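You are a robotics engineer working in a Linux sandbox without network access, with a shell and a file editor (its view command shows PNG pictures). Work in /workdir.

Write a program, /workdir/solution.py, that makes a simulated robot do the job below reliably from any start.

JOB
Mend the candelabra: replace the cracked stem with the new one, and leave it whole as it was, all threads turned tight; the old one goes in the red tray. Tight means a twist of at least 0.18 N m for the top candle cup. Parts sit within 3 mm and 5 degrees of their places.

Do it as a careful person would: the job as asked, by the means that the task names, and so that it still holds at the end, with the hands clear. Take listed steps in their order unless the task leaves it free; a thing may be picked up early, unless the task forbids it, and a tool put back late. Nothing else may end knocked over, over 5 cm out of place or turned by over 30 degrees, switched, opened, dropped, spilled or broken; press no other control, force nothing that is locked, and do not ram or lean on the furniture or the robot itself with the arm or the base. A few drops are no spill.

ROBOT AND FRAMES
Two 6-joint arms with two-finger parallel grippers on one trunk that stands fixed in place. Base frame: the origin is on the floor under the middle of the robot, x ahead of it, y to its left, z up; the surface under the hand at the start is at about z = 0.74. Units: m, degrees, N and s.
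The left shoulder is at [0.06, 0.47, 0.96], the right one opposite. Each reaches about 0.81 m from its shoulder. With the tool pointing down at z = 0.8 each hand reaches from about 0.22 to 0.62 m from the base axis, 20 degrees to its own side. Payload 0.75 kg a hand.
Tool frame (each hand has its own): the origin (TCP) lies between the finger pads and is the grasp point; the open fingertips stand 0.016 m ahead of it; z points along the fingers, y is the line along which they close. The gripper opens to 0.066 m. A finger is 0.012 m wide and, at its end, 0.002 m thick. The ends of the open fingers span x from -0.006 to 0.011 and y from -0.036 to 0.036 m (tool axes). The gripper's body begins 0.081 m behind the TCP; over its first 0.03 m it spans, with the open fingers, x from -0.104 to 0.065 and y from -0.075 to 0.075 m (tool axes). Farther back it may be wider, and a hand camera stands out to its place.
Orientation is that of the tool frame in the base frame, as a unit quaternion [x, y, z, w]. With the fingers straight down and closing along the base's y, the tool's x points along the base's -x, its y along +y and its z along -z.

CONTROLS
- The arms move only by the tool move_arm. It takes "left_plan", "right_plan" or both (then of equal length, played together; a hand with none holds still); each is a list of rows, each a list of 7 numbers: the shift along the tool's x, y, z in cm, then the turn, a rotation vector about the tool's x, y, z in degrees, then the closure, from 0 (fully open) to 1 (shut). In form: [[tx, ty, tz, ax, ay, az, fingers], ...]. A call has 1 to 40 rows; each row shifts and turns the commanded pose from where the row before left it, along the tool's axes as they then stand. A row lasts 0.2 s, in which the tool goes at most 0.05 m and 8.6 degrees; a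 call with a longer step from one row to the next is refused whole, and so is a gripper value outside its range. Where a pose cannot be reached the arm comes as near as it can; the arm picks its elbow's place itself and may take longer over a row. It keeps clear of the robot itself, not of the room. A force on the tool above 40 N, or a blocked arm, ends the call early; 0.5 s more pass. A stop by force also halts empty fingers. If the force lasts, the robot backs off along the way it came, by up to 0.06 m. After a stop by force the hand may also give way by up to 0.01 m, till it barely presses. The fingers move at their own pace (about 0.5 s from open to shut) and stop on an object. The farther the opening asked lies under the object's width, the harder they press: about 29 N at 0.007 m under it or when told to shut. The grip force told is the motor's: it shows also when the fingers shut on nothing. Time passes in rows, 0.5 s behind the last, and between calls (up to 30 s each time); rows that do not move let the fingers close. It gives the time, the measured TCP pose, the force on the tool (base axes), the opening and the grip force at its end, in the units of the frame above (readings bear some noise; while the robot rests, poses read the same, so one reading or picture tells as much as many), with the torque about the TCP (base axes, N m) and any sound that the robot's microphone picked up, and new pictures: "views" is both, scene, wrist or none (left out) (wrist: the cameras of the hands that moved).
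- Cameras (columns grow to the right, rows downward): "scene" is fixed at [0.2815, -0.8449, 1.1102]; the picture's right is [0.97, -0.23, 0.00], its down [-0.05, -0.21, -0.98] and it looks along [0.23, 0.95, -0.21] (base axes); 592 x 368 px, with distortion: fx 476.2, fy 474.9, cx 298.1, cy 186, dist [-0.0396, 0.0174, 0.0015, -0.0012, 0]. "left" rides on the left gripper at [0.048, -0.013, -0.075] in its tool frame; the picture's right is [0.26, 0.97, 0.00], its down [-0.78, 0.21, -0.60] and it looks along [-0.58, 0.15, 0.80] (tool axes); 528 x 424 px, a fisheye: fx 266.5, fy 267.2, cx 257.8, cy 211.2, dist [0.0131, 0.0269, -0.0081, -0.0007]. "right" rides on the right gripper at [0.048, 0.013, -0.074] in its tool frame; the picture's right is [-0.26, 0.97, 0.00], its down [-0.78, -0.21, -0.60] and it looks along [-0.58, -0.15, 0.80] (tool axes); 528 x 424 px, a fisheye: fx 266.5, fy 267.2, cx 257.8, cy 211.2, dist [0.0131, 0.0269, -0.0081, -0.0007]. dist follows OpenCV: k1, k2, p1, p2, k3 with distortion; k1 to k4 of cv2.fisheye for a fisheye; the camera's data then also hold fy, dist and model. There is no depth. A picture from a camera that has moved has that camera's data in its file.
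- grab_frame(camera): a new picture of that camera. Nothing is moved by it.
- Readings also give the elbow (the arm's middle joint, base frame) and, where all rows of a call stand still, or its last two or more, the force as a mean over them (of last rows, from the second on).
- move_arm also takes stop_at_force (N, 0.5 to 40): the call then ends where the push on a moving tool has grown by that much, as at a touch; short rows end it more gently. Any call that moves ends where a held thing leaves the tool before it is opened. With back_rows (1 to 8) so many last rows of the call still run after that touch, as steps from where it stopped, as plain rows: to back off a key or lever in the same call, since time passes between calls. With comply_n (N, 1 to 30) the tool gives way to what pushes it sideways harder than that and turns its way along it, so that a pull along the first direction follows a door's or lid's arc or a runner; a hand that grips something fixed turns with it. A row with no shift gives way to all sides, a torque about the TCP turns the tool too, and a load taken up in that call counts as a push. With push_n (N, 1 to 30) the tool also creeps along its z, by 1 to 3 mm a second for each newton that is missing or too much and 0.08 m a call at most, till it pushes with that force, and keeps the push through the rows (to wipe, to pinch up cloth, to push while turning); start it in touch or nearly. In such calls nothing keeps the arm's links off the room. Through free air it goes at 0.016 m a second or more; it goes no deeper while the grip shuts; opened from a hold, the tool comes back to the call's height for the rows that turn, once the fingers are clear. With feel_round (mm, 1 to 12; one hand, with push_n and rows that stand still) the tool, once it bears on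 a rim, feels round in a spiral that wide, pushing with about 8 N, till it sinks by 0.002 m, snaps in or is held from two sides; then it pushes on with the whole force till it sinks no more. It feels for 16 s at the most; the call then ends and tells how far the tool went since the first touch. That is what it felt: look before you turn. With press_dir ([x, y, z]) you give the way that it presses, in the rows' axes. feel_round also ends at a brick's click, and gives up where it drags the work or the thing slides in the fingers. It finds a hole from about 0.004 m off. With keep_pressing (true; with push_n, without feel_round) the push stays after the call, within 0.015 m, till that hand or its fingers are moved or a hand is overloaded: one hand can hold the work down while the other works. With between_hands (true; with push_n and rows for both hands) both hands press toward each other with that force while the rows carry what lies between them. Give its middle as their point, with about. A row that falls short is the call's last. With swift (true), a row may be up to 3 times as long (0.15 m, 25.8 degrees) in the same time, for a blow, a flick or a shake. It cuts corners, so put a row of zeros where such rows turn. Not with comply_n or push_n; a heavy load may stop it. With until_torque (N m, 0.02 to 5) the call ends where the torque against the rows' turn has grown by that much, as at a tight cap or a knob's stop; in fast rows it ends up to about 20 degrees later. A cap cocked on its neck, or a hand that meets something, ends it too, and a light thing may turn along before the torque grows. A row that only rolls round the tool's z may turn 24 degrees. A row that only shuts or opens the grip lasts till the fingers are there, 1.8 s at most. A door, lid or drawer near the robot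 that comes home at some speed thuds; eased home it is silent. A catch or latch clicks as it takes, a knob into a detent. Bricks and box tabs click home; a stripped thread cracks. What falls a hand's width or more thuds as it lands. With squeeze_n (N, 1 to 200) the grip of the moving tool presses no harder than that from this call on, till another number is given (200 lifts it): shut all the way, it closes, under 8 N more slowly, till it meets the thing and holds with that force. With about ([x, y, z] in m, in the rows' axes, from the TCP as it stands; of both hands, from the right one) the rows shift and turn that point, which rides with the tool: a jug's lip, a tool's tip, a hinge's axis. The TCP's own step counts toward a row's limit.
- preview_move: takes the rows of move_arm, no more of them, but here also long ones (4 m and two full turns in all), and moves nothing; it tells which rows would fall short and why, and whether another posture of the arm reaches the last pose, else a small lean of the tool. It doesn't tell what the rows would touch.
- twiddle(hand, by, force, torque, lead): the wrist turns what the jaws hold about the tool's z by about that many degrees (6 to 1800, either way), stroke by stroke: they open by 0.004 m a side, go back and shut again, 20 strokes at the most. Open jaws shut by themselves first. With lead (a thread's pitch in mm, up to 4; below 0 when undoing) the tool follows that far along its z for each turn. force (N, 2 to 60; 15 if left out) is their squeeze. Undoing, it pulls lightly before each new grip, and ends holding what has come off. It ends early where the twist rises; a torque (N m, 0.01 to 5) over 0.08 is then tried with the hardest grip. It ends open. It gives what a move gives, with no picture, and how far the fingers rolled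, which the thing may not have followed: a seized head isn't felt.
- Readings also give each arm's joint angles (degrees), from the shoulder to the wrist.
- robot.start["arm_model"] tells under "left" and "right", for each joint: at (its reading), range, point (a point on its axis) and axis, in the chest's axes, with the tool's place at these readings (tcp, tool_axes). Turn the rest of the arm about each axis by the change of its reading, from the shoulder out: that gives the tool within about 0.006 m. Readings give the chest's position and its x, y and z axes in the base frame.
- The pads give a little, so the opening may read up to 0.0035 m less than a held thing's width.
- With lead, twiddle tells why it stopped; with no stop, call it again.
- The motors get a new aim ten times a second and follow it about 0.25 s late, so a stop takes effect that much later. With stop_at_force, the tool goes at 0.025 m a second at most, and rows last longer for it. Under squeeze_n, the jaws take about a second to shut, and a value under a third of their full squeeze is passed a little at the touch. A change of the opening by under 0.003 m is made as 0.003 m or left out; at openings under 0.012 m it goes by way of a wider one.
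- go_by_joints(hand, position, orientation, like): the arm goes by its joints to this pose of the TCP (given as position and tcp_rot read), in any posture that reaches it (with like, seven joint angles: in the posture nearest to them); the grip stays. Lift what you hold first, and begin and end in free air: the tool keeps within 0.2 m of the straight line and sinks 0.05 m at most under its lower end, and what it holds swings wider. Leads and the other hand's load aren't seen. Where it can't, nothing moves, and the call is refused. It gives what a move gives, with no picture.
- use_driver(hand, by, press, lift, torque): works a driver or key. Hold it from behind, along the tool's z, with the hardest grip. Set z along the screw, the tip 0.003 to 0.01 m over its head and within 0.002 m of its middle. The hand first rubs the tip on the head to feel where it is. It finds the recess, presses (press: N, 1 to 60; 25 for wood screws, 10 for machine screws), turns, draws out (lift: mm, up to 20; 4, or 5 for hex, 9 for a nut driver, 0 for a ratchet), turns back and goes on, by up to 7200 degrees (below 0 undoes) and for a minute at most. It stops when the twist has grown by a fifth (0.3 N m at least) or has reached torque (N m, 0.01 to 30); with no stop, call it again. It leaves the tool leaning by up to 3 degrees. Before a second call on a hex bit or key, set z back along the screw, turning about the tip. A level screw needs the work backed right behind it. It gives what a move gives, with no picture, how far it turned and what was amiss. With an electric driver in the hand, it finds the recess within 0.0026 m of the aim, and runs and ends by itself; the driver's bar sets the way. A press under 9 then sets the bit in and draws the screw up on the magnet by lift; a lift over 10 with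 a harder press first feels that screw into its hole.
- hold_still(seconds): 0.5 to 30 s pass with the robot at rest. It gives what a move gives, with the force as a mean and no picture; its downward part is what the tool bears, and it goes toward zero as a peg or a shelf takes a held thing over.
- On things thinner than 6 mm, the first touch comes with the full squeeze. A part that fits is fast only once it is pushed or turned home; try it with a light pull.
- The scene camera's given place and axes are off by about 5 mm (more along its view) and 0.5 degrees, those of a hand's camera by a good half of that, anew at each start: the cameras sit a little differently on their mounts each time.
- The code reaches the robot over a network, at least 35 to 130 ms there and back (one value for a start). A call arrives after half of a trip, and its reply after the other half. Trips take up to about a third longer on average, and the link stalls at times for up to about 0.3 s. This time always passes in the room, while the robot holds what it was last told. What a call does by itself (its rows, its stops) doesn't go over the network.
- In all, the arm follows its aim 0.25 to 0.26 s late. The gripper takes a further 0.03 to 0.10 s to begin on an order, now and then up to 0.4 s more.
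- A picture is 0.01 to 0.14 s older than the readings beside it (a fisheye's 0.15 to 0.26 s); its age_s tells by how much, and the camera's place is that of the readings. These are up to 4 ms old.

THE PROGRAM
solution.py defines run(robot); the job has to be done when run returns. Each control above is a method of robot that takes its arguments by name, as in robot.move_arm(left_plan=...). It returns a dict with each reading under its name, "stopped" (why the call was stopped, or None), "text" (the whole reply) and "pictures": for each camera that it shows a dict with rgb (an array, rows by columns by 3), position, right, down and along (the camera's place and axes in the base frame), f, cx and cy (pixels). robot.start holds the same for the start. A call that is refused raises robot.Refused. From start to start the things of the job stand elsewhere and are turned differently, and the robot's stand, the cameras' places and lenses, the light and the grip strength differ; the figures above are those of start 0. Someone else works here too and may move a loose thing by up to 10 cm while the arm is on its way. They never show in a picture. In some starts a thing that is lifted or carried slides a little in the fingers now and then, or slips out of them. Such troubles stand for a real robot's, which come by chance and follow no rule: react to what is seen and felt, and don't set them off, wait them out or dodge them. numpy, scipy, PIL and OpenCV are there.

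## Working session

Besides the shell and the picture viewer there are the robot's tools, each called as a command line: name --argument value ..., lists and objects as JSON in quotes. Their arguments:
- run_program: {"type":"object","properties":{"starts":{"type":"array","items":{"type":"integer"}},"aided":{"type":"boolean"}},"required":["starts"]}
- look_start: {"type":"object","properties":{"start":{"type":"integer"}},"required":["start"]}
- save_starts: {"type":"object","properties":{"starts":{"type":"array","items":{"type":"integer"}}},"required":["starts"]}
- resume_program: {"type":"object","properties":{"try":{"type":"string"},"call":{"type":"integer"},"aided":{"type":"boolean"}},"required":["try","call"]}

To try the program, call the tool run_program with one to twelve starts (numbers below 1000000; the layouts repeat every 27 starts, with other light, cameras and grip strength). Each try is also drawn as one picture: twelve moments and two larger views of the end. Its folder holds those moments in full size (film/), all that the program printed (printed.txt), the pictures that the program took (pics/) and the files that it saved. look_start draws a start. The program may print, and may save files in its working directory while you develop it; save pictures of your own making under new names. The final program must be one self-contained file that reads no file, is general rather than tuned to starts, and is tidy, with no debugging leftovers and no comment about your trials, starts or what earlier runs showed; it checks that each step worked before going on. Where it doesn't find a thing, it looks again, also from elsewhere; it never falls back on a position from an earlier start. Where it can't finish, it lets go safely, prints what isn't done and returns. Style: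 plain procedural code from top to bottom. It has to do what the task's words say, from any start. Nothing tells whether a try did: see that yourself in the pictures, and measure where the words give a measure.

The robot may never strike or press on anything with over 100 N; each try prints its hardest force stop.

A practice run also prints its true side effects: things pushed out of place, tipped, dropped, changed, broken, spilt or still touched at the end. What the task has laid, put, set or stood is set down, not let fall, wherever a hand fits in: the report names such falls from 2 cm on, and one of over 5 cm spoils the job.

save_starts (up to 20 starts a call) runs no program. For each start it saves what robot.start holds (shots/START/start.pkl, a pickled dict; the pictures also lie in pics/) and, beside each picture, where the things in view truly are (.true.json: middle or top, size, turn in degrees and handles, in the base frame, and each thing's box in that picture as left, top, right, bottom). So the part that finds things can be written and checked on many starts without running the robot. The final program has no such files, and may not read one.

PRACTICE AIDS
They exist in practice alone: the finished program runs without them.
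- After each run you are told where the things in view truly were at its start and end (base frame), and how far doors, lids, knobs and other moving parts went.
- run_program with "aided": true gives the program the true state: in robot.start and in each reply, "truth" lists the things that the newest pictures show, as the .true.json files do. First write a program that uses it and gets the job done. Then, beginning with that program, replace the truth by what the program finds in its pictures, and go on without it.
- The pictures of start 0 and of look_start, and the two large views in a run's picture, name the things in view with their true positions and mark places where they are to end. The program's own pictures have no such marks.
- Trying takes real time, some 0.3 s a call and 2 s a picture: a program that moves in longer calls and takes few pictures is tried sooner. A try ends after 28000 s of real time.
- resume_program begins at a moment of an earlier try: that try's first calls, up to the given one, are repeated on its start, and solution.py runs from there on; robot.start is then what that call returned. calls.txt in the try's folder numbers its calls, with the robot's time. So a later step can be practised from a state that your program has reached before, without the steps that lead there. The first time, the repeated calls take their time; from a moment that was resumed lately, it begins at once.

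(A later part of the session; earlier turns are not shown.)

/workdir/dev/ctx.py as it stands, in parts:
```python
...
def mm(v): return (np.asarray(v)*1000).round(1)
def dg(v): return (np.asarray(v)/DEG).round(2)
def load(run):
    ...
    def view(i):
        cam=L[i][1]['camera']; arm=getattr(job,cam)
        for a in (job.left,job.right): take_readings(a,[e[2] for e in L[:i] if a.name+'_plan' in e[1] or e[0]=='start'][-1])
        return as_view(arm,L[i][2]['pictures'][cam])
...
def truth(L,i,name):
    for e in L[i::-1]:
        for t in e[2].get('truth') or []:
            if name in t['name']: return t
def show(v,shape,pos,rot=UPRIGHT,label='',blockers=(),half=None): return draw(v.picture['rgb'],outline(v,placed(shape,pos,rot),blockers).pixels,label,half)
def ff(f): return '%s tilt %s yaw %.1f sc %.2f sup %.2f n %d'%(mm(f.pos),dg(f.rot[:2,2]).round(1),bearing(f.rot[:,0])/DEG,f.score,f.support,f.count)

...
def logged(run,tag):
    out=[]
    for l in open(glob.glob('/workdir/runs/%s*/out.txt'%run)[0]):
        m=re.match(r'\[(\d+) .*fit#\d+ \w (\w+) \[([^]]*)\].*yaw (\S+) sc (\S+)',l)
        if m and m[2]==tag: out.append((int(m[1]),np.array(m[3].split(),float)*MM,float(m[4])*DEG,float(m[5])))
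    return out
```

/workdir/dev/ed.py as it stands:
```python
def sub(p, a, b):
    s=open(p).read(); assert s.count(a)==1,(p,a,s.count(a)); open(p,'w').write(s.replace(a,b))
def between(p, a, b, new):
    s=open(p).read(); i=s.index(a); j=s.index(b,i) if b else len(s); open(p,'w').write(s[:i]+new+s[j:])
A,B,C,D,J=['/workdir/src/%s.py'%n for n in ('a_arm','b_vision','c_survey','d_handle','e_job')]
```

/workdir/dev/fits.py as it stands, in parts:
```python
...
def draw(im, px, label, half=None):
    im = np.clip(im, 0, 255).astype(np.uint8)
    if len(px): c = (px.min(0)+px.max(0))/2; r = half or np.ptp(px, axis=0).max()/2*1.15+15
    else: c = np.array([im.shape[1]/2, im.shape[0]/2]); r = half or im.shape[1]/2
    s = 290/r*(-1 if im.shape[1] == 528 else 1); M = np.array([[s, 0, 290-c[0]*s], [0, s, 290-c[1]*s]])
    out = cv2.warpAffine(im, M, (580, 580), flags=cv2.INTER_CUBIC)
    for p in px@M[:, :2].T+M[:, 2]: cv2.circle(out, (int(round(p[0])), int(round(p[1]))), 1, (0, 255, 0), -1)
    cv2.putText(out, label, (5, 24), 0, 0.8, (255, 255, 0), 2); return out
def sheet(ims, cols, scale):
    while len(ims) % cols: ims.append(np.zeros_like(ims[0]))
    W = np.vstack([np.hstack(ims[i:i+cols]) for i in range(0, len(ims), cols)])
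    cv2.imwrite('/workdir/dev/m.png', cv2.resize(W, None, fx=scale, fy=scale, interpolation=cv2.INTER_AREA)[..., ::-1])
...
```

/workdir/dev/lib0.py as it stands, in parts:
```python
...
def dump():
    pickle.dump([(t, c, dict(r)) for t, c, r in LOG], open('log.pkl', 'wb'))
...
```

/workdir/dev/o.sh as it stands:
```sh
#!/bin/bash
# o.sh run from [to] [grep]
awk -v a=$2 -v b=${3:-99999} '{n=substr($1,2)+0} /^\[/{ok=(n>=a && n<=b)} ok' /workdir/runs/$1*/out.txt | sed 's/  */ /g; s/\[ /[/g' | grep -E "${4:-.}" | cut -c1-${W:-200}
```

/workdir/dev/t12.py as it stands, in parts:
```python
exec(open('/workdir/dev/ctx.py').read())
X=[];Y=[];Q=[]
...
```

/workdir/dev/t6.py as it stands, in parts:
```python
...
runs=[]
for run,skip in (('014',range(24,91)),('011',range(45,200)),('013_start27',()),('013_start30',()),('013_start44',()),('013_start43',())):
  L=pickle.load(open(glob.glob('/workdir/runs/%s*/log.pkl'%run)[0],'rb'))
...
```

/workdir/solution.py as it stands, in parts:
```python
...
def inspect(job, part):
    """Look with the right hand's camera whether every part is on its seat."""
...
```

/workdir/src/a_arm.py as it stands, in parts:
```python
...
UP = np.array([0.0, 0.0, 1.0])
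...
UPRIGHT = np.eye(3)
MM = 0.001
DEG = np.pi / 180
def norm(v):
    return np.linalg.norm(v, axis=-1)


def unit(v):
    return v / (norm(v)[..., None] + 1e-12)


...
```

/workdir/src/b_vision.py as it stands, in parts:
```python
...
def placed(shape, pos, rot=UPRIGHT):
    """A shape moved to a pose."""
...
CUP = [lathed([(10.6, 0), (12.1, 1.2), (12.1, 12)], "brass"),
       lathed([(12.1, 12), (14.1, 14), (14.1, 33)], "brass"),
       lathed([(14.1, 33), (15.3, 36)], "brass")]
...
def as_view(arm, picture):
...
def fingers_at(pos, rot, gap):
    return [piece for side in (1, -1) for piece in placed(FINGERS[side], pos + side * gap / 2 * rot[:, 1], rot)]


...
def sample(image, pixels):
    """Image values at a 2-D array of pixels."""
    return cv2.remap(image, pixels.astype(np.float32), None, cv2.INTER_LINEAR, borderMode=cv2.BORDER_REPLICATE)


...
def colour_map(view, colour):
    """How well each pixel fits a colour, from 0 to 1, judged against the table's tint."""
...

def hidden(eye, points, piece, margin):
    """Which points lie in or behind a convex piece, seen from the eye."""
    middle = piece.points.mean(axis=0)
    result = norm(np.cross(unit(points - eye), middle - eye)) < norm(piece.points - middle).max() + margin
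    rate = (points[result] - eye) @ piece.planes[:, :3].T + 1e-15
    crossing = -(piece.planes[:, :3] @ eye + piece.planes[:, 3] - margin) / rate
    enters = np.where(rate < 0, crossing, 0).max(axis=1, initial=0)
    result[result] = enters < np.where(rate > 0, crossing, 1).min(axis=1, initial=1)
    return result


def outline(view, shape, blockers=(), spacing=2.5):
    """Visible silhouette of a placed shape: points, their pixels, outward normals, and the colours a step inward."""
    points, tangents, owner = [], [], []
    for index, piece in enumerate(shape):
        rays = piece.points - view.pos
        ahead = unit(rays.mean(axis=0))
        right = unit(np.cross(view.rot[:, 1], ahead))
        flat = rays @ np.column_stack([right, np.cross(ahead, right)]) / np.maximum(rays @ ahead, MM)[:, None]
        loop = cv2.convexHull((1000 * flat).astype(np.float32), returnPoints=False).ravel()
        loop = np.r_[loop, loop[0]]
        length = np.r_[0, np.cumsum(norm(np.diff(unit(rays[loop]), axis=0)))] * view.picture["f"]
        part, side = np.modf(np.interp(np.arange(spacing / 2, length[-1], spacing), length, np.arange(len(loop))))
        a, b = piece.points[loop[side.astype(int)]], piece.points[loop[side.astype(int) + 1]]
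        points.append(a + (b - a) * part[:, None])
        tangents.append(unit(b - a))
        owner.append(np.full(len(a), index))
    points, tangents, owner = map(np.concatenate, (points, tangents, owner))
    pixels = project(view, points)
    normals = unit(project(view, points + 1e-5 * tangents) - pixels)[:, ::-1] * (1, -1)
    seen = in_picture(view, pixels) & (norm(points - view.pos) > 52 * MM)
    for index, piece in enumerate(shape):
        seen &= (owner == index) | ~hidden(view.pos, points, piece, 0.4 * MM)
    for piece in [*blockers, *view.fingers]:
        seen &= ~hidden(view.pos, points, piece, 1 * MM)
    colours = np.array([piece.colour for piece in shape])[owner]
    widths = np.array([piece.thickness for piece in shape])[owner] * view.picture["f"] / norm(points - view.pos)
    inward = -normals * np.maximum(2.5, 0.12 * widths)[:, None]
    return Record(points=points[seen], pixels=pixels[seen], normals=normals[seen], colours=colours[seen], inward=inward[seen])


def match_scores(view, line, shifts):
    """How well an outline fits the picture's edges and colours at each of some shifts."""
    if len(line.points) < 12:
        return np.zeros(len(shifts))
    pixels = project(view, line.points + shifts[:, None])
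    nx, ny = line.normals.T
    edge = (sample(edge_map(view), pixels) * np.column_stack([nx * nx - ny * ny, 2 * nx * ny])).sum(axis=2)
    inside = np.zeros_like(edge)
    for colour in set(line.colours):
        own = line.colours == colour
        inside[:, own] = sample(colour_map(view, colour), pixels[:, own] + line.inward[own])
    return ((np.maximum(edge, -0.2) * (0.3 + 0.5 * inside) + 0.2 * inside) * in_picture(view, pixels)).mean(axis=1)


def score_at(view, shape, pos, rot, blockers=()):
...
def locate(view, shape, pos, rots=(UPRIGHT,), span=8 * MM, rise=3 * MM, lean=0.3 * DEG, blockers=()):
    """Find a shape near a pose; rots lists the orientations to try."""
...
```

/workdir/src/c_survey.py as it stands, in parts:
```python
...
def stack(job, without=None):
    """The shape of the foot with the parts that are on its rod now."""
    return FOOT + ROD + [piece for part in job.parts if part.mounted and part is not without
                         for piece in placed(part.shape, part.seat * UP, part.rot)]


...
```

```bash
cd /workdir && python3 -c "
import pickle,glob
for d in sorted(glob.glob('runs/*/log.pkl'))[-16:]:
    L=pickle.load(open(d,'rb'))
    for i,(n,k,r) in enumerate(L):
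        for l in r['text'].split('\n'):
            if 'out of reach' in l or 'stopped' in l: print(d[5:16],i,l[:220])
"; dev/o.sh 023 25 92 'fit|TRUTH|Setb|gap l' | head -60; python3 dev/fits.py 023 3 0.7 73 74 76 84 85 z29
```

```text
015_start29 39 stopped: the arm has no room for the strokes
015_start29 42 stopped in row 4 (left hand): the arm was blocked; the commanded pose is now the measured one
015_start29 43 stopped in row 19 (left hand): the arm was blocked; the commanded pose is now the measured one
015_start29 44 stopped in row 6 (left hand): the force on the tool passed its limit at 49 N (the readings are from after the stop); the commanded pose is now the measured one
018_start29 159 stopped in row 4 (left hand): the held thing left the tool; the commanded pose is now the measured one
019_start29 118 stopped in row 11 (left hand): the torque grew by the amount asked; the commanded pose is now the measured one
020_start29 5 stopped in row 10 (left hand): the torque grew by the amount asked; the commanded pose is now the measured one
020_start29 18 stopped in row 1 (left hand): the force on the tool passed its limit at 40 N (the readings are from after the stop); the commanded pose is now the measured one
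021_start29 4 stopped in row 11 (left hand): the torque grew by the amount asked; the commanded pose is now the measured one
022_start29 4 stopped in row 10 (left hand): the torque grew by the amount asked; the commanded pose is now the measured one
023_start71 317 left hand out of reach, approached as far as the arm can: row 12 (row 12: the arm would meet the robot's body; short by 0.003 m and 0.0 degrees)
023_start71 364 left hand out of reach, approached as far as the arm can: row 13 (row 13: the arm would meet the robot's body; short by 0.003 m and 0.0 degrees)
023_start71 372 stopped in row 1 (left hand): the held thing left the tool; the commanded pose is now the measured one
023_start71 397 left hand out of reach, approached as far as the arm can: row 12 (row 12: the arm would meet the robot's body; short by 0.004 m and 0.0 degrees)
023_start71 457 left hand out of reach, approached as far as the arm can: row 1 (row 1: the arm can't take that pose from this posture; short by 0.006 m and 1.0 degrees)
023_start71 462 left hand out of reach, approached as far as the arm can: row 15 (row 15: joint 4 at its end (1 is at the shoulder); short by 0.017 m and 2.0 degrees)
023_start71 476 left hand out of reach, approached as far as the arm can: row 16 (row 16: joint 4 at its end (1 is at the shoulder); short by 0.008 m and 1.0 degrees)
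023_start71 490 left hand out of reach, approached as far as the arm can: row 25 (row 25: joint 4 at its end (1 is at the shoulder); short by 0.009 m and 3.0 degrees)
[25 43s] fit#17 r brass9 [374.8 352.3 740. ] tilt [0. 0.] yaw 0 sc 0.00 sup 0.00 n 0
[25 43s] fit#18 r brass9 [376.2 351.7 740.1] tilt [-0. 0.7] yaw 0 sc 0.65 sup 0.95 n 152
[25 43s] fit#19 r brass9 [376.5 352.1 740.4] tilt [-0.2 0.6] yaw 0 sc 0.59 sup 0.91 n 128
[25 43s] fit#20 r brass9 [376. 351.1 741. ] tilt [-0.2 -0. ] yaw -0 sc 0.60 sup 0.97 n 36
[25 43s] fit#21 l brass9 [374.8 352.2 743.9] tilt [-0.2 0.2] yaw 0 sc 0.66 sup 0.84 n 180
[25 43s] fit#22 l brass9 [375.8 352.4 742.5] tilt [-0.2 0.2] yaw -0 sc 0.74 sup 0.91 n 56
[25 43s] fit#23 l brass9 [375.5 352.3 744.2] tilt [-0.3 0.2] yaw -1 sc 0.79 sup 0.86 n 77
[25 43s] fit#24 l brass9 [374.8 352.3 740. ] tilt [0. 0.] yaw 0 sc 0.00 sup 0.00 n 0
[25 43s] fit#25 l brass9 [375.7 351.9 741.6] tilt [0.5 0.4] yaw -4 sc 0.69 sup 0.75 n 106
[25 43s] fit#26 r brass9 [377.3 353.7 739.1] tilt [-0.4 0.3] yaw 0 sc 0.64 sup 0.82 n 265
[25 43s] fit#27 r brass9 [376. 352.9 739.2] tilt [-0.1 0.5] yaw 1 sc 0.68 sup 0.92 n 224
[25 43s] fit#28 l brass9 [376.7 354.1 743.9] tilt [-1.2 -0.1] yaw -1 sc 0.85 sup 0.95 n 59
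[25 43s] fit#29 l brass9 [375.2 353.1 744.2] tilt [-0.2 0.1] yaw -2 sc 0.65 sup 0.83 n 278
[25 43s] fit#30 r brass9 [375.9 351.8 741.6] tilt [0. 0.] yaw 0 sc 0.00 sup 0.00 n 0
[25 43s] fit#31 r brass9 [376. 350.1 741.3] tilt [0. 0.7] yaw 0 sc 0.65 sup 0.95 n 152
[25 43s] fit#32 r brass9 [376. 351.1 741.6] tilt [-0.1 0.6] yaw 0 sc 0.59 sup 0.90 n 128
[25 43s] fit#33 r brass9 [375.5 351.5 741.9] tilt [-0.2 -0. ] yaw 0 sc 0.60 sup 1.00 n 36
[25 43s] fit#34 l brass9 [375.7 350.8 742.4] tilt [-0.1 0.3] yaw 0 sc 0.66 sup 0.82 n 181
[25 43s] fit#35 l brass9 [375.8 350.9 741.9] tilt [-0.3 0.3] yaw -0 sc 0.74 sup 0.91 n 56
[25 43s] fit#36 l brass9 [376. 351. 742.6] tilt [-0.3 0.5] yaw -2 sc 0.79 sup 0.85 n 77
[25 43s] fit#37 l brass9 [375.9 351.8 741.6] tilt [0. 0.] yaw 0 sc 0.00 sup 0.00 n 0
[25 43s] fit#38 l brass9 [373.6 349.9 743.4] tilt [0.6 0.5] yaw -5 sc 0.69 sup 0.77 n 104
[25 43s] fit#39 r brass9 [377.3 353.1 740.9] tilt [-0.3 0.2] yaw 0 sc 0.64 sup 0.82 n 265
[25 43s] fit#40 r brass9 [375.8 351.7 741. ] tilt [-0. 0.5] yaw 2 sc 0.68 sup 0.90 n 224
[25 43s] fit#41 l brass9 [376.4 352.8 743.7] tilt [-1.2 -0. ] yaw -1 sc 0.85 sup 0.95 n 59
[25 43s] fit#42 l brass9 [375.3 351.9 744.1] tilt [-0.4 0.2] yaw -2 sc 0.65 sup 0.85 n 278
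[25 43s] fit#43 r blue1 [533.9 388.1 740.4] tilt [-0. 0.] yaw 0 sc 0.67 sup 0.84 n 50
[25 43s] fit#44 l blue1 [529.9 382.7 735.4] tilt [-0. -0.] yaw 1 sc 0.67 sup 0.77 n 47
[25 43s] fit#45 l blue1 [518.2 383.4 748.3] tilt [-0. -0.] yaw 0 sc 0.11 sup 0.42 n 49
[25 43s] fit#46 l blue1 [535.7 397.9 733.7] tilt [-0. 0.] yaw 1 sc 0.19 sup 0.33 n 42
[25 43s] fit#47 r blue1 [542.1 396.6 737.5] tilt [-0. 0.] yaw 0 sc 0.65 sup 0.74 n 49
[25 43s] fit#48 l blue1 [545.5 399.9 730.8] tilt [-0. 0.] yaw -0 sc 0.16 sup 0.35 n 46
[25 43s] fit#49 r blue1 [528.8 383.3 742.4] tilt [-0. 0.] yaw -1 sc 0.64 sup 0.94 n 51
[25 43s] fit#50 l blue1 [528.5 382.4 738.1] tilt [-0. -0.] yaw -0 sc 0.66 sup 0.76 n 47
[25 43s] fit#51 l blue1 [517.7 383.3 748.4] tilt [-0. -0.] yaw 0 sc 0.11 sup 0.44 n 50
[25 43s] fit#52 r blue1 [410.8 410.5 739.5] tilt [0. -0.] yaw -0 sc 0.52 sup 0.56 n 57
[25 43s] fit#53 l blue1 [401.6 427.3 740.3] tilt [-0. -0.] yaw 0 sc 0.06 sup 0.25 n 52
[25 43s] fit#54 r blue1 [402.7 414. 729.9] tilt [-0. -0.] yaw -0 sc 0.27 sup 0.35 n 40
[25 43s] fit#55 l blue1 [633.8 551.5 737.4] tilt [-0. 0.] yaw -0 sc 0.23 sup 0.37 n 44
[25 43s] fit#56 l blue1 [639.8 548. 756.3] tilt [0. -0.] yaw 0 sc 0.26 sup 0.41 n 41
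[25 43s] fit#57 l blue1 [628.3 551.1 737.6] tilt [0. 0.] yaw 0 sc 0.24 sup 0.42 n 40
[25 43s] fit#58 r red1 [561.5 8.7 741.4] tilt [-0.2 -0. ] yaw 25 sc 0.85 sup 0.90 n 100
[25 43s] fit#59 r red1 [560.1 8.8 742.2] tilt [-0.1 0. ] yaw 25 sc 0.85 sup 0.97 n 86
[25 43s] fit#60 l red1 [557.8 6. 746.1] tilt [0. 0.1] yaw 25 sc 0.82 sup 0.99 n 83
[25 43s] fit#61 r red1 [571.7 14.7 734.3] tilt [0.2 0.1] yaw 24 sc 0.81 sup 0.78 n 96
[25 43s] fit#62 l red1 [584.5 -16.7 727.5] tilt [0.1 -0.1] yaw 25 sc 0.75 sup 0.73 n 77
[25 43s] fit#63 r red1 [575.7 17.5 740. ] tilt [0. -0.] yaw 25 sc 0.60 sup 0.66 n 75
[25 43s] fit#64 r red1 [563.6 9.9 740. ] tilt [-0.2 -0. ] yaw 25 sc 0.86 sup 0.73 n 99
[25 43s] fit#65 l red1 [557.7 6.3 746.3] tilt [0. 0.1] yaw 24 sc 0.82 sup 0.99 n 83
[25 43s] fit#66 r red1 [560.4 9.2 741.8] tilt [-0.1 0. ] yaw 25 sc 0.86 sup 0.95 n 85
[25 43s] fit#67 r red1 [557.8 7.1 739.2] tilt [0. -0.] yaw 25 sc 0.66 sup 0.72 n 100
[25 43s] fit#68 r red1 [560. 8.6 742.4] tilt [-0.1 0. ] yaw 25 sc 0.86 sup 0.95 n 86
[25 43s] fit#69 l red1 [557.5 6.1 746.3] tilt [0. 0.1] yaw 25 sc 0.82 sup 0.99 n 83
[25 43s] fit#70 r red1 [560.8 -4. 746.7] tilt [0. -0.] yaw 27 sc 0.51 sup 0.45 n 102
[25 43s] fit#71 r red1 [558.1 -2.8 749.7] tilt [0.2 0. ] yaw 25 sc 0.65 sup 0.58 n 88
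[25 43s] fit#72 r red1 [561.2 2.2 745.9] tilt [-0. 0.] yaw 18 sc 0.65 sup 0.56 n 66
[27 52s] fit#73 l brass3 [381.3 350.5 907.5] tilt [-0.4 -0.5] yaw 0 sc 0.81 sup 0.67 n 92
[30 56s] fit#74 l brass3 [379.2 351.8 907.6] tilt [0.1 0.1] yaw 1 sc 0.59 sup 0.41 n 142
[32 58s] fit#75 l brass3 [378. 349.4 908. ] tilt [0.3 0.4] yaw -1 sc 0.65 sup 0.33 n 143
[36 63s] gap l 0 -> 24.9 [378.8 348.4 933.8]
```

View /workdir/dev/m.png

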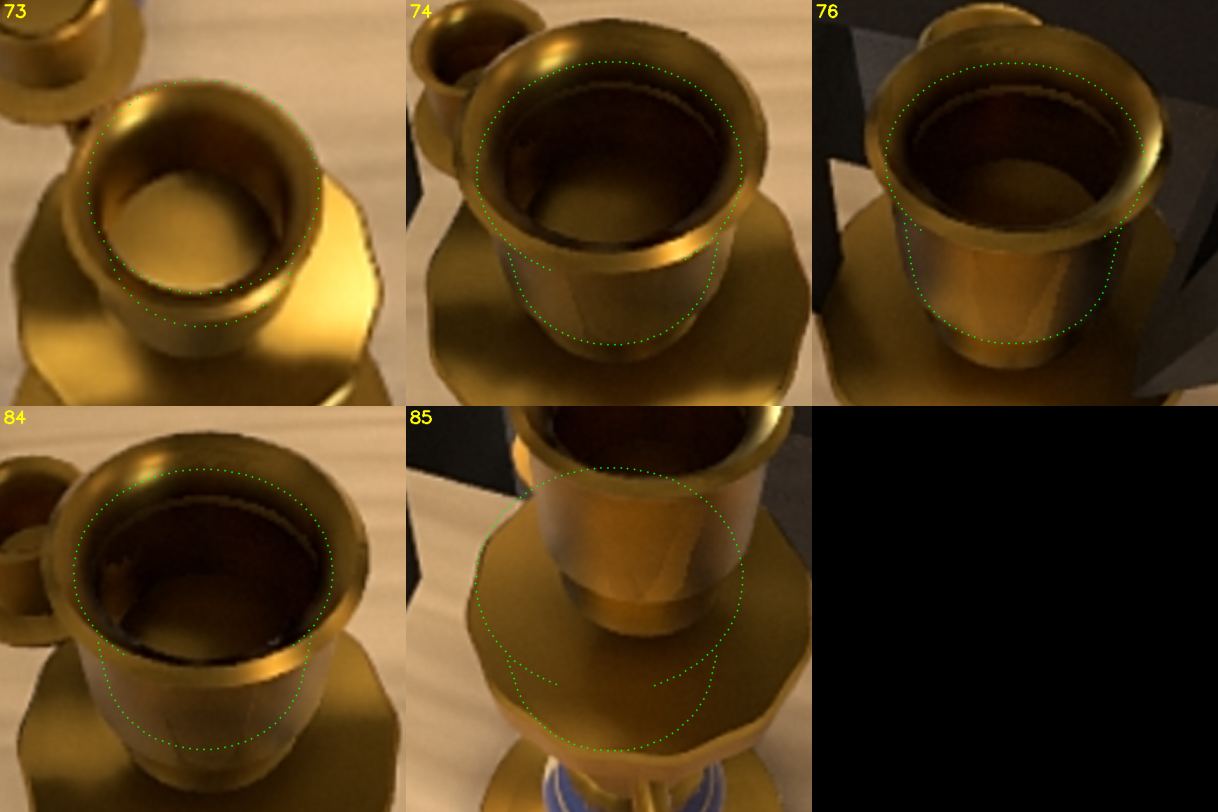

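```bash
cd /workdir
cat > dev/t5.py <<'E'
exec(open('/workdir/dev/ctx.py').read())
ims=[]
for run in ['023','013_start27','013_start30','013_start40','013_start43','013_start44']:
    try: job,L,view=load(run)
    except Exception as e: print(run,'fail',repr(e)); continue
    calls=[c[0] for c in logged(run,'brass3')]
    print(run,len(L),calls[:12])
    for i in calls[:2]:
        v=view(i)
        ims.append(draw(v.picture['rgb'],np.zeros((0,2)),run[-4:]+' %d'%i,130))
        ims.append(draw(np.dstack([colour_map(v,'brass')*255]*3),np.zeros((0,2)),'',130))
sheet(ims,4,0.5)
E
python3 dev/t5.py; ls runs/013_start27 shots | head -50
```

```text
023 498 [27, 30, 32, 57, 63, 70, 75, 81, 88, 97, 100, 103]
013_start27 fail AssertionError()
013_start30 fail AssertionError()
013_start40 fail AssertionError()
013_start43 fail AssertionError()
013_start44 fail AssertionError()
runs/013_start27:
calls.txt
film
film.png
fits.pkl
log.pkl
off.txt
out.txt
pics
printed.txt
solution.py

shots:
0
1
10
11
12
13
14
15
16
17
18
19
2
20
21
22
23
24
25
26
29
3
4
44
5
56
6
7
8
9
```

View /workdir/dev/m.png

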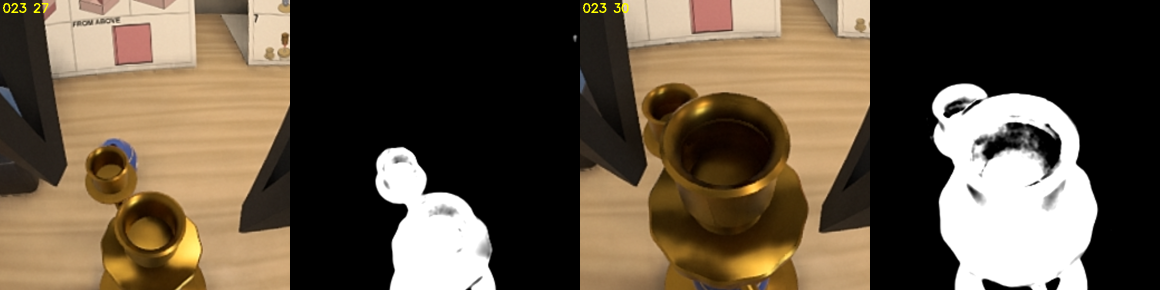

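```bash
cd /workdir && cat > dev/t5.py <<'E'
exec(open('/workdir/dev/ctx.py').read())
ims=[]
job,L,view=load('023')
print(mm(job.foot), truth(L,27,'cup'), dg(job.left.offset), mm(job.left.eye))
for i in (27,30,32):
    v=view(i); B=placed(stack(job,job.cup),job.foot)
    print('cam',mm(v.pos))
    for dz in range(-12,14,3):
        f=locate(v,CUP,job.foot+(175+dz)*MM*UP,span=10*MM,rise=1.5*MM,lean=1*DEG,blockers=B)
        print(i,dz,ff(f))
        if dz in (0,3,6): ims.append(show(v,CUP,f.pos,f.rot,'%d %d'%(i,dz),B))
sheet(ims,3,0.5)
E
python3 dev/t5.py
```

```text
[375.9 351.8 741.7] {'name': 'top candle cup', 'centre': [0.375, 0.349, 0.933], 'size': [0.032, 0.03, 0.036], 'yaw': 20.0, 'tilt': 0, 'foot_top_z': [0.915, 0.951]} [ 0.13 -0.2  -0.25  0.8   0.32  0.11] [ 48.2 -14.2 -76.9]
cam [ 326.7  355.2 1077.3]
27 -12 [382.7 350.2 904.6] tilt [-0.7  0. ] yaw -0.4 sc 0.81 sup 0.64 n 90
27 -9 [381.8 350.6 906.4] tilt [-0.5 -0.4] yaw 0.3 sc 0.81 sup 0.70 n 91
27 -6 [380.4 350.6 910. ] tilt [-0.4 -0.6] yaw -1.4 sc 0.80 sup 0.55 n 93
27 -3 [377.4 351.5 915. ] tilt [-0.3  0.5] yaw -0.3 sc 0.74 sup 0.65 n 96
27 0 [375.1 351.7 917.3] tilt [ 1.3 -0.5] yaw 0.1 sc 0.73 sup 0.68 n 111
27 3 [374.6 352.1 919.7] tilt [-0.1 -0.8] yaw 0.5 sc 0.74 sup 0.67 n 110
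27 6 [374.  352.2 922.4] tilt [-0.9  0. ] yaw 1.6 sc 0.73 sup 0.86 n 109
27 9 [373.8 352.3 922.8] tilt [-0.8 -0. ] yaw 1.1 sc 0.72 sup 0.86 n 109
27 12 [373.3 352.4 926.1] tilt [-1.   0.1] yaw 0.4 sc 0.61 sup 0.61 n 112
cam [ 331.7  353.8 1010.6]
30 -12 [383.3 351.6 904.4] tilt [ 0.  -0.2] yaw -1.0 sc 0.56 sup 0.39 n 133
30 -9 [379.1 351.7 907.7] tilt [ 0.2 -0. ] yaw 0.8 sc 0.58 sup 0.43 n 142
30 -6 [378.8 353.1 909.2] tilt [-0.  -0.2] yaw -1.4 sc 0.56 sup 0.41 n 144
30 -3 [377.6 351.3 916.6] tilt [0.2 0.6] yaw 1.0 sc 0.57 sup 0.55 n 180
30 0 [375.2 351.8 918.7] tilt [ 0.2 -0.9] yaw -0.8 sc 0.71 sup 0.72 n 186
30 3 [374.9 351.7 919.7] tilt [-1.2  0.3] yaw -0.1 sc 0.73 sup 0.82 n 191
30 6 [374.8 351.7 920.1] tilt [-1.3  0.3] yaw 0.3 sc 0.71 sup 0.77 n 194
30 9 [366.  352.8 927.6] tilt [-0.2 -0.2] yaw 1.0 sc 0.42 sup 0.30 n 210
30 12 [366.3 354.4 928.1] tilt [0.3 0.4] yaw 1.6 sc 0.42 sup 0.26 n 207
cam [ 339.1  376.  1010.6]
32 -12 [384.1 346.5 902.4] tilt [ 0.1 -0.2] yaw -0.0 sc 0.65 sup 0.53 n 92
32 -9 [377.4 350.  909.1] tilt [0.6 0. ] yaw 0.0 sc 0.66 sup 0.37 n 144
32 -6 [377.3 349.3 909.8] tilt [0.4 1. ] yaw -0.2 sc 0.64 sup 0.35 n 145
32 -3 [376.4 350.4 916.9] tilt [-0.6  0.3] yaw 2.0 sc 0.68 sup 0.47 n 182
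32 0 [375.3 352.3 918.8] tilt [-0.2 -1.2] yaw 1.5 sc 0.80 sup 0.69 n 186
32 3 [375.1 352.3 919.8] tilt [-1.1  0.8] yaw -0.3 sc 0.82 sup 0.92 n 193
32 6 [375.1 352.3 919.8] tilt [-1.1  0.8] yaw -0.3 sc 0.82 sup 0.92 n 193
32 9 [372.4 355.7 923.9] tilt [ 0.3 -0.6] yaw -0.2 sc 0.45 sup 0.37 n 203
32 12 [369.6 359.4 928. ] tilt [-0.1 -0.9] yaw 0.1 sc 0.41 sup 0.24 n 208
```

View /workdir/dev/m.png

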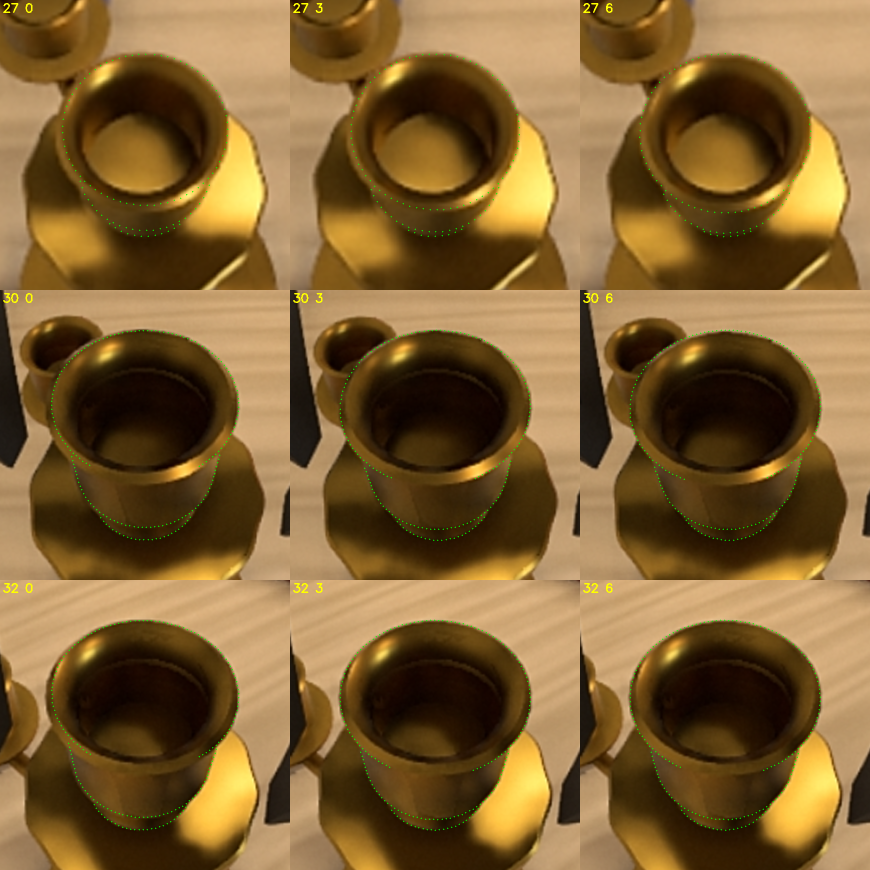

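```bash
cd /workdir && nproc && free -g | head -2 && cat > dev/harvest.py <<'E'
# harvest.py RUN: replays a run with its own solution.py and stores the arguments and result of each locate call in RUN/locs.pkl
import sys, glob, pickle, copy, io, contextlib, inspect
d=glob.glob('/workdir/runs/%s*'%sys.argv[1])[0]; G={'__name__':'sol'}
exec(compile(open(d+'/solution.py').read(),'sol','exec'),G)
orig=G['locate']; out=[]; sig=inspect.signature(orig)
def locate(*a,**k):
    r=orig(*a,**k); b=sig.bind(*a,**k); b.apply_defaults(); A=dict(b.arguments); v=A.pop('view')
    names=[f.function for f in inspect.stack(0)[1:7] if f.function not in ('f','<listcomp>')]
    out.append(dict(call=G['_R'].n,by=names[:3],args=A,fit=r,view=dict(picture=v.picture,pos=v.pos,rot=v.rot,tcp=v.tcp,tool=v.tool,gap=v.gap,q=v.q,name=v.arm.name,tint=v.arm.table_tint)))
    return r
G['locate']=locate
s=io.StringIO()
with contextlib.redirect_stdout(s): G['run'](None,(d.split('/')[-1],10**6))
print(d,len(out),G['_R'].n,len(G['_R'].old),s.getvalue()[-100:])
pickle.dump(out,open(d+'/locs.pkl','wb'))
E
for r in 016 017 018 019 023; do python3 dev/harvest.py $r & done; wait
```

```text
2
               total        used        free      shared  buff/cache   available
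Mem:               3           0           3           0           0           3
/workdir/runs/017_start29 13 69 70 76, in onto_rod
  File "sol", line 1050, in rod_tip
sol.Setback: the candelabra is not where it was

/workdir/runs/019_start29 26 136 137   mv l 1 [ 439.2   29.9 1004. ] err [ 1.  -1.9  4. ] q [ -3.  83. -10.] F [ 3.9 -3.1  1.7] gap 44.0

/workdir/runs/018_start29 39 159 160 pped in row 4 (left hand): the held thing left the tool; the commanded pose is now the measured one

/workdir/runs/016_start29 98 183 184 h_for
  File "sol", line 947, in centre_on
sol.Setback: the cracked stem is not between the fingers

/workdir/runs/023_start71 664 497 498 17 [ 380.4  334.1 1073. ] err [ -38.4 -104.6   33. ] q [-92. -11.  80.] F [ 0.1  0.5 -0.4] gap 66.1
```

```bash
cd /workdir && cp -r src dev/src_v2 && python3 - <<'E'
exec(open('dev/ed.py').read())
between(B,'def hidden(','def outline(','''def meeting(eye, points, piece, margin):
    """Where the rays through some points enter a convex piece, in multiples of the points' distance; infinite if they miss it."""
    middle, result = piece.points.mean(axis=0), np.full(len(points), np.inf)
    near = norm(np.cross(unit(points - eye), middle - eye)) < norm(piece.points - middle).max() + margin
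    rate = (points[near] - eye) @ piece.planes[:, :3].T + 1e-15
    crossing = -(piece.planes[:, :3] @ eye + piece.planes[:, 3] - margin) / rate
    enters, leaves = np.where(rate < 0, crossing, 0).max(axis=1), np.where(rate > 0, crossing, np.inf).min(axis=1)
    result[near] = np.where(enters < leaves, enters, np.inf)
    return result


''')
sub(B,'''    """Visible silhouette of a placed shape: points, their pixels, outward normals, and the colours a step inward."""''',
'''    """Visible silhouette of a placed shape among other pieces.

    Gives points, their pixels, outward normals, the colours a step inward, and whether the same colour lies behind.
    """''')
between(B,'''    for index, piece in enumerate(shape):
        seen &=''','    widths =','''    colours, backed = np.array([piece.colour for piece in shape])[owner], np.zeros(len(points), bool)
    for index, piece in enumerate([*shape, *blockers, *view.fingers]):
        depth = np.where(owner == index, np.inf, meeting(view.pos, points, piece, 0.4 * MM if index < len(shape) else MM))
        seen &= depth >= 1
        backed |= (depth < np.inf) & (colours == piece.colour)
''')
sub(B,"colours=colours[seen], inward=inward[seen])","colours=colours[seen],\n                  inward=inward[seen], backed=backed[seen])")
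sub(B,'''        inside[:, own] = sample(colour_map(view, colour), pixels[:, own] + line.inward[own])
''','''        inside[:, own] = sample(colour_map(view, colour), pixels[:, own] + line.inward[own])
    bare = (line.colours == "brass") & ~line.backed
    inside *= 1 - bare * sample(colour_map(view, "brass"), pixels + OUT * line.normals) * OUTW
''')
E
cat > dev/loc.py <<'E'
exec(open('/workdir/dev/ctx.py').read())
OUT=3; OUTW=1
_V={}
def mkview(d):
    k=(id(d['picture']),tuple(d['pos']))
    if k not in _V:
        if len(_V)>12: _V.clear()
        arm=Record(name=d['name'],table_tint=d['tint'],q=d['q'],gap=d['gap'],offset=np.zeros(6),shoulder=np.zeros(3),eye=np.zeros(3),eye_rot=UPRIGHT)
        v=as_view(arm,d['picture']); v.pos,v.rot,v.tcp,v.tool=d['pos'],d['rot'],d['tcp'],d['tool']; v.fingers=fingers_at(v.tcp,v.tool,v.gap); _V[k]=v
    return _V[k]
def locs(run): return pickle.load(open(glob.glob('/workdir/runs/%s*/locs.pkl'%run)[0],'rb'))
def tag(s): return '%s%d/%d'%(s[0].colour,len(s),len(s[0].points))
E
cat > dev/t6.py <<'E'
exec(open('/workdir/dev/loc.py').read())
for run in sys.argv[1:]:
    for k,e in enumerate(locs(run)):
        if e['by'][0] in('search','survey','out_of_place'): continue
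        if e['by'][0]=='check_hold' and e['args']['span']>0.01: continue
        v=mkview(e['view']); f=locate(v,**e['args']); o=e['fit']
        print(run,k,e['call'],e['by'][0][:8],e['by'][1][:8],tag(e['args']['shape']),mm(o.pos),'%.2f/%.2f -> %.2f/%.2f'%(o.score,o.support,f.score,f.support), mm(f.pos-o.pos) if norm(f.pos-o.pos)>MM else '')
E
python3 dev/t6.py 016 017 018 019 023 | sed 's/  */ /g'
```

```text
Traceback (most recent call last):
  File "/workdir/dev/t6.py", line 6, in <module>
    v=mkview(e['view']); f=locate(v,**e['args']); o=e['fit']
                           ~~~~~~^^^^^^^^^^^^^^^
  File "/workdir/src/b_vision.py", line 289, in locate
    pos, rot = best_of(pos, rots, span, rise)
               ~~~~~~~^^^^^^^^^^^^^^^^^^^^^^^
  File "/workdir/src/b_vision.py", line 288, in best_of
    return max([(*best_shift(view, shape, pos, rot, span, rise, blockers), rot) for rot in rots], key=lambda trial: trial[0])[1:]
                  ~~~~~~~~~~^^^^^^^^^^^^^^^^^^^^^^^^^^^^^^^^^^^^^^^^^^^^^
  File "/workdir/src/b_vision.py", line 269, in best_shift
    line = outline(view, placed(shape, pos, rot), blockers, spacing=4)
                         ~~~~~~^^^^^^^^^^^^^^^^^
  File "/workdir/src/b_vision.py", line 33, in placed
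    result.append(Record(points=piece.points @ rot.T + pos, colour=piece.colour, thickness=piece.thickness,
                                                                                           ^^^^^^^^^^^^^^^
AttributeError: 'types.SimpleNamespace' object has no attribute 'thickness'
```

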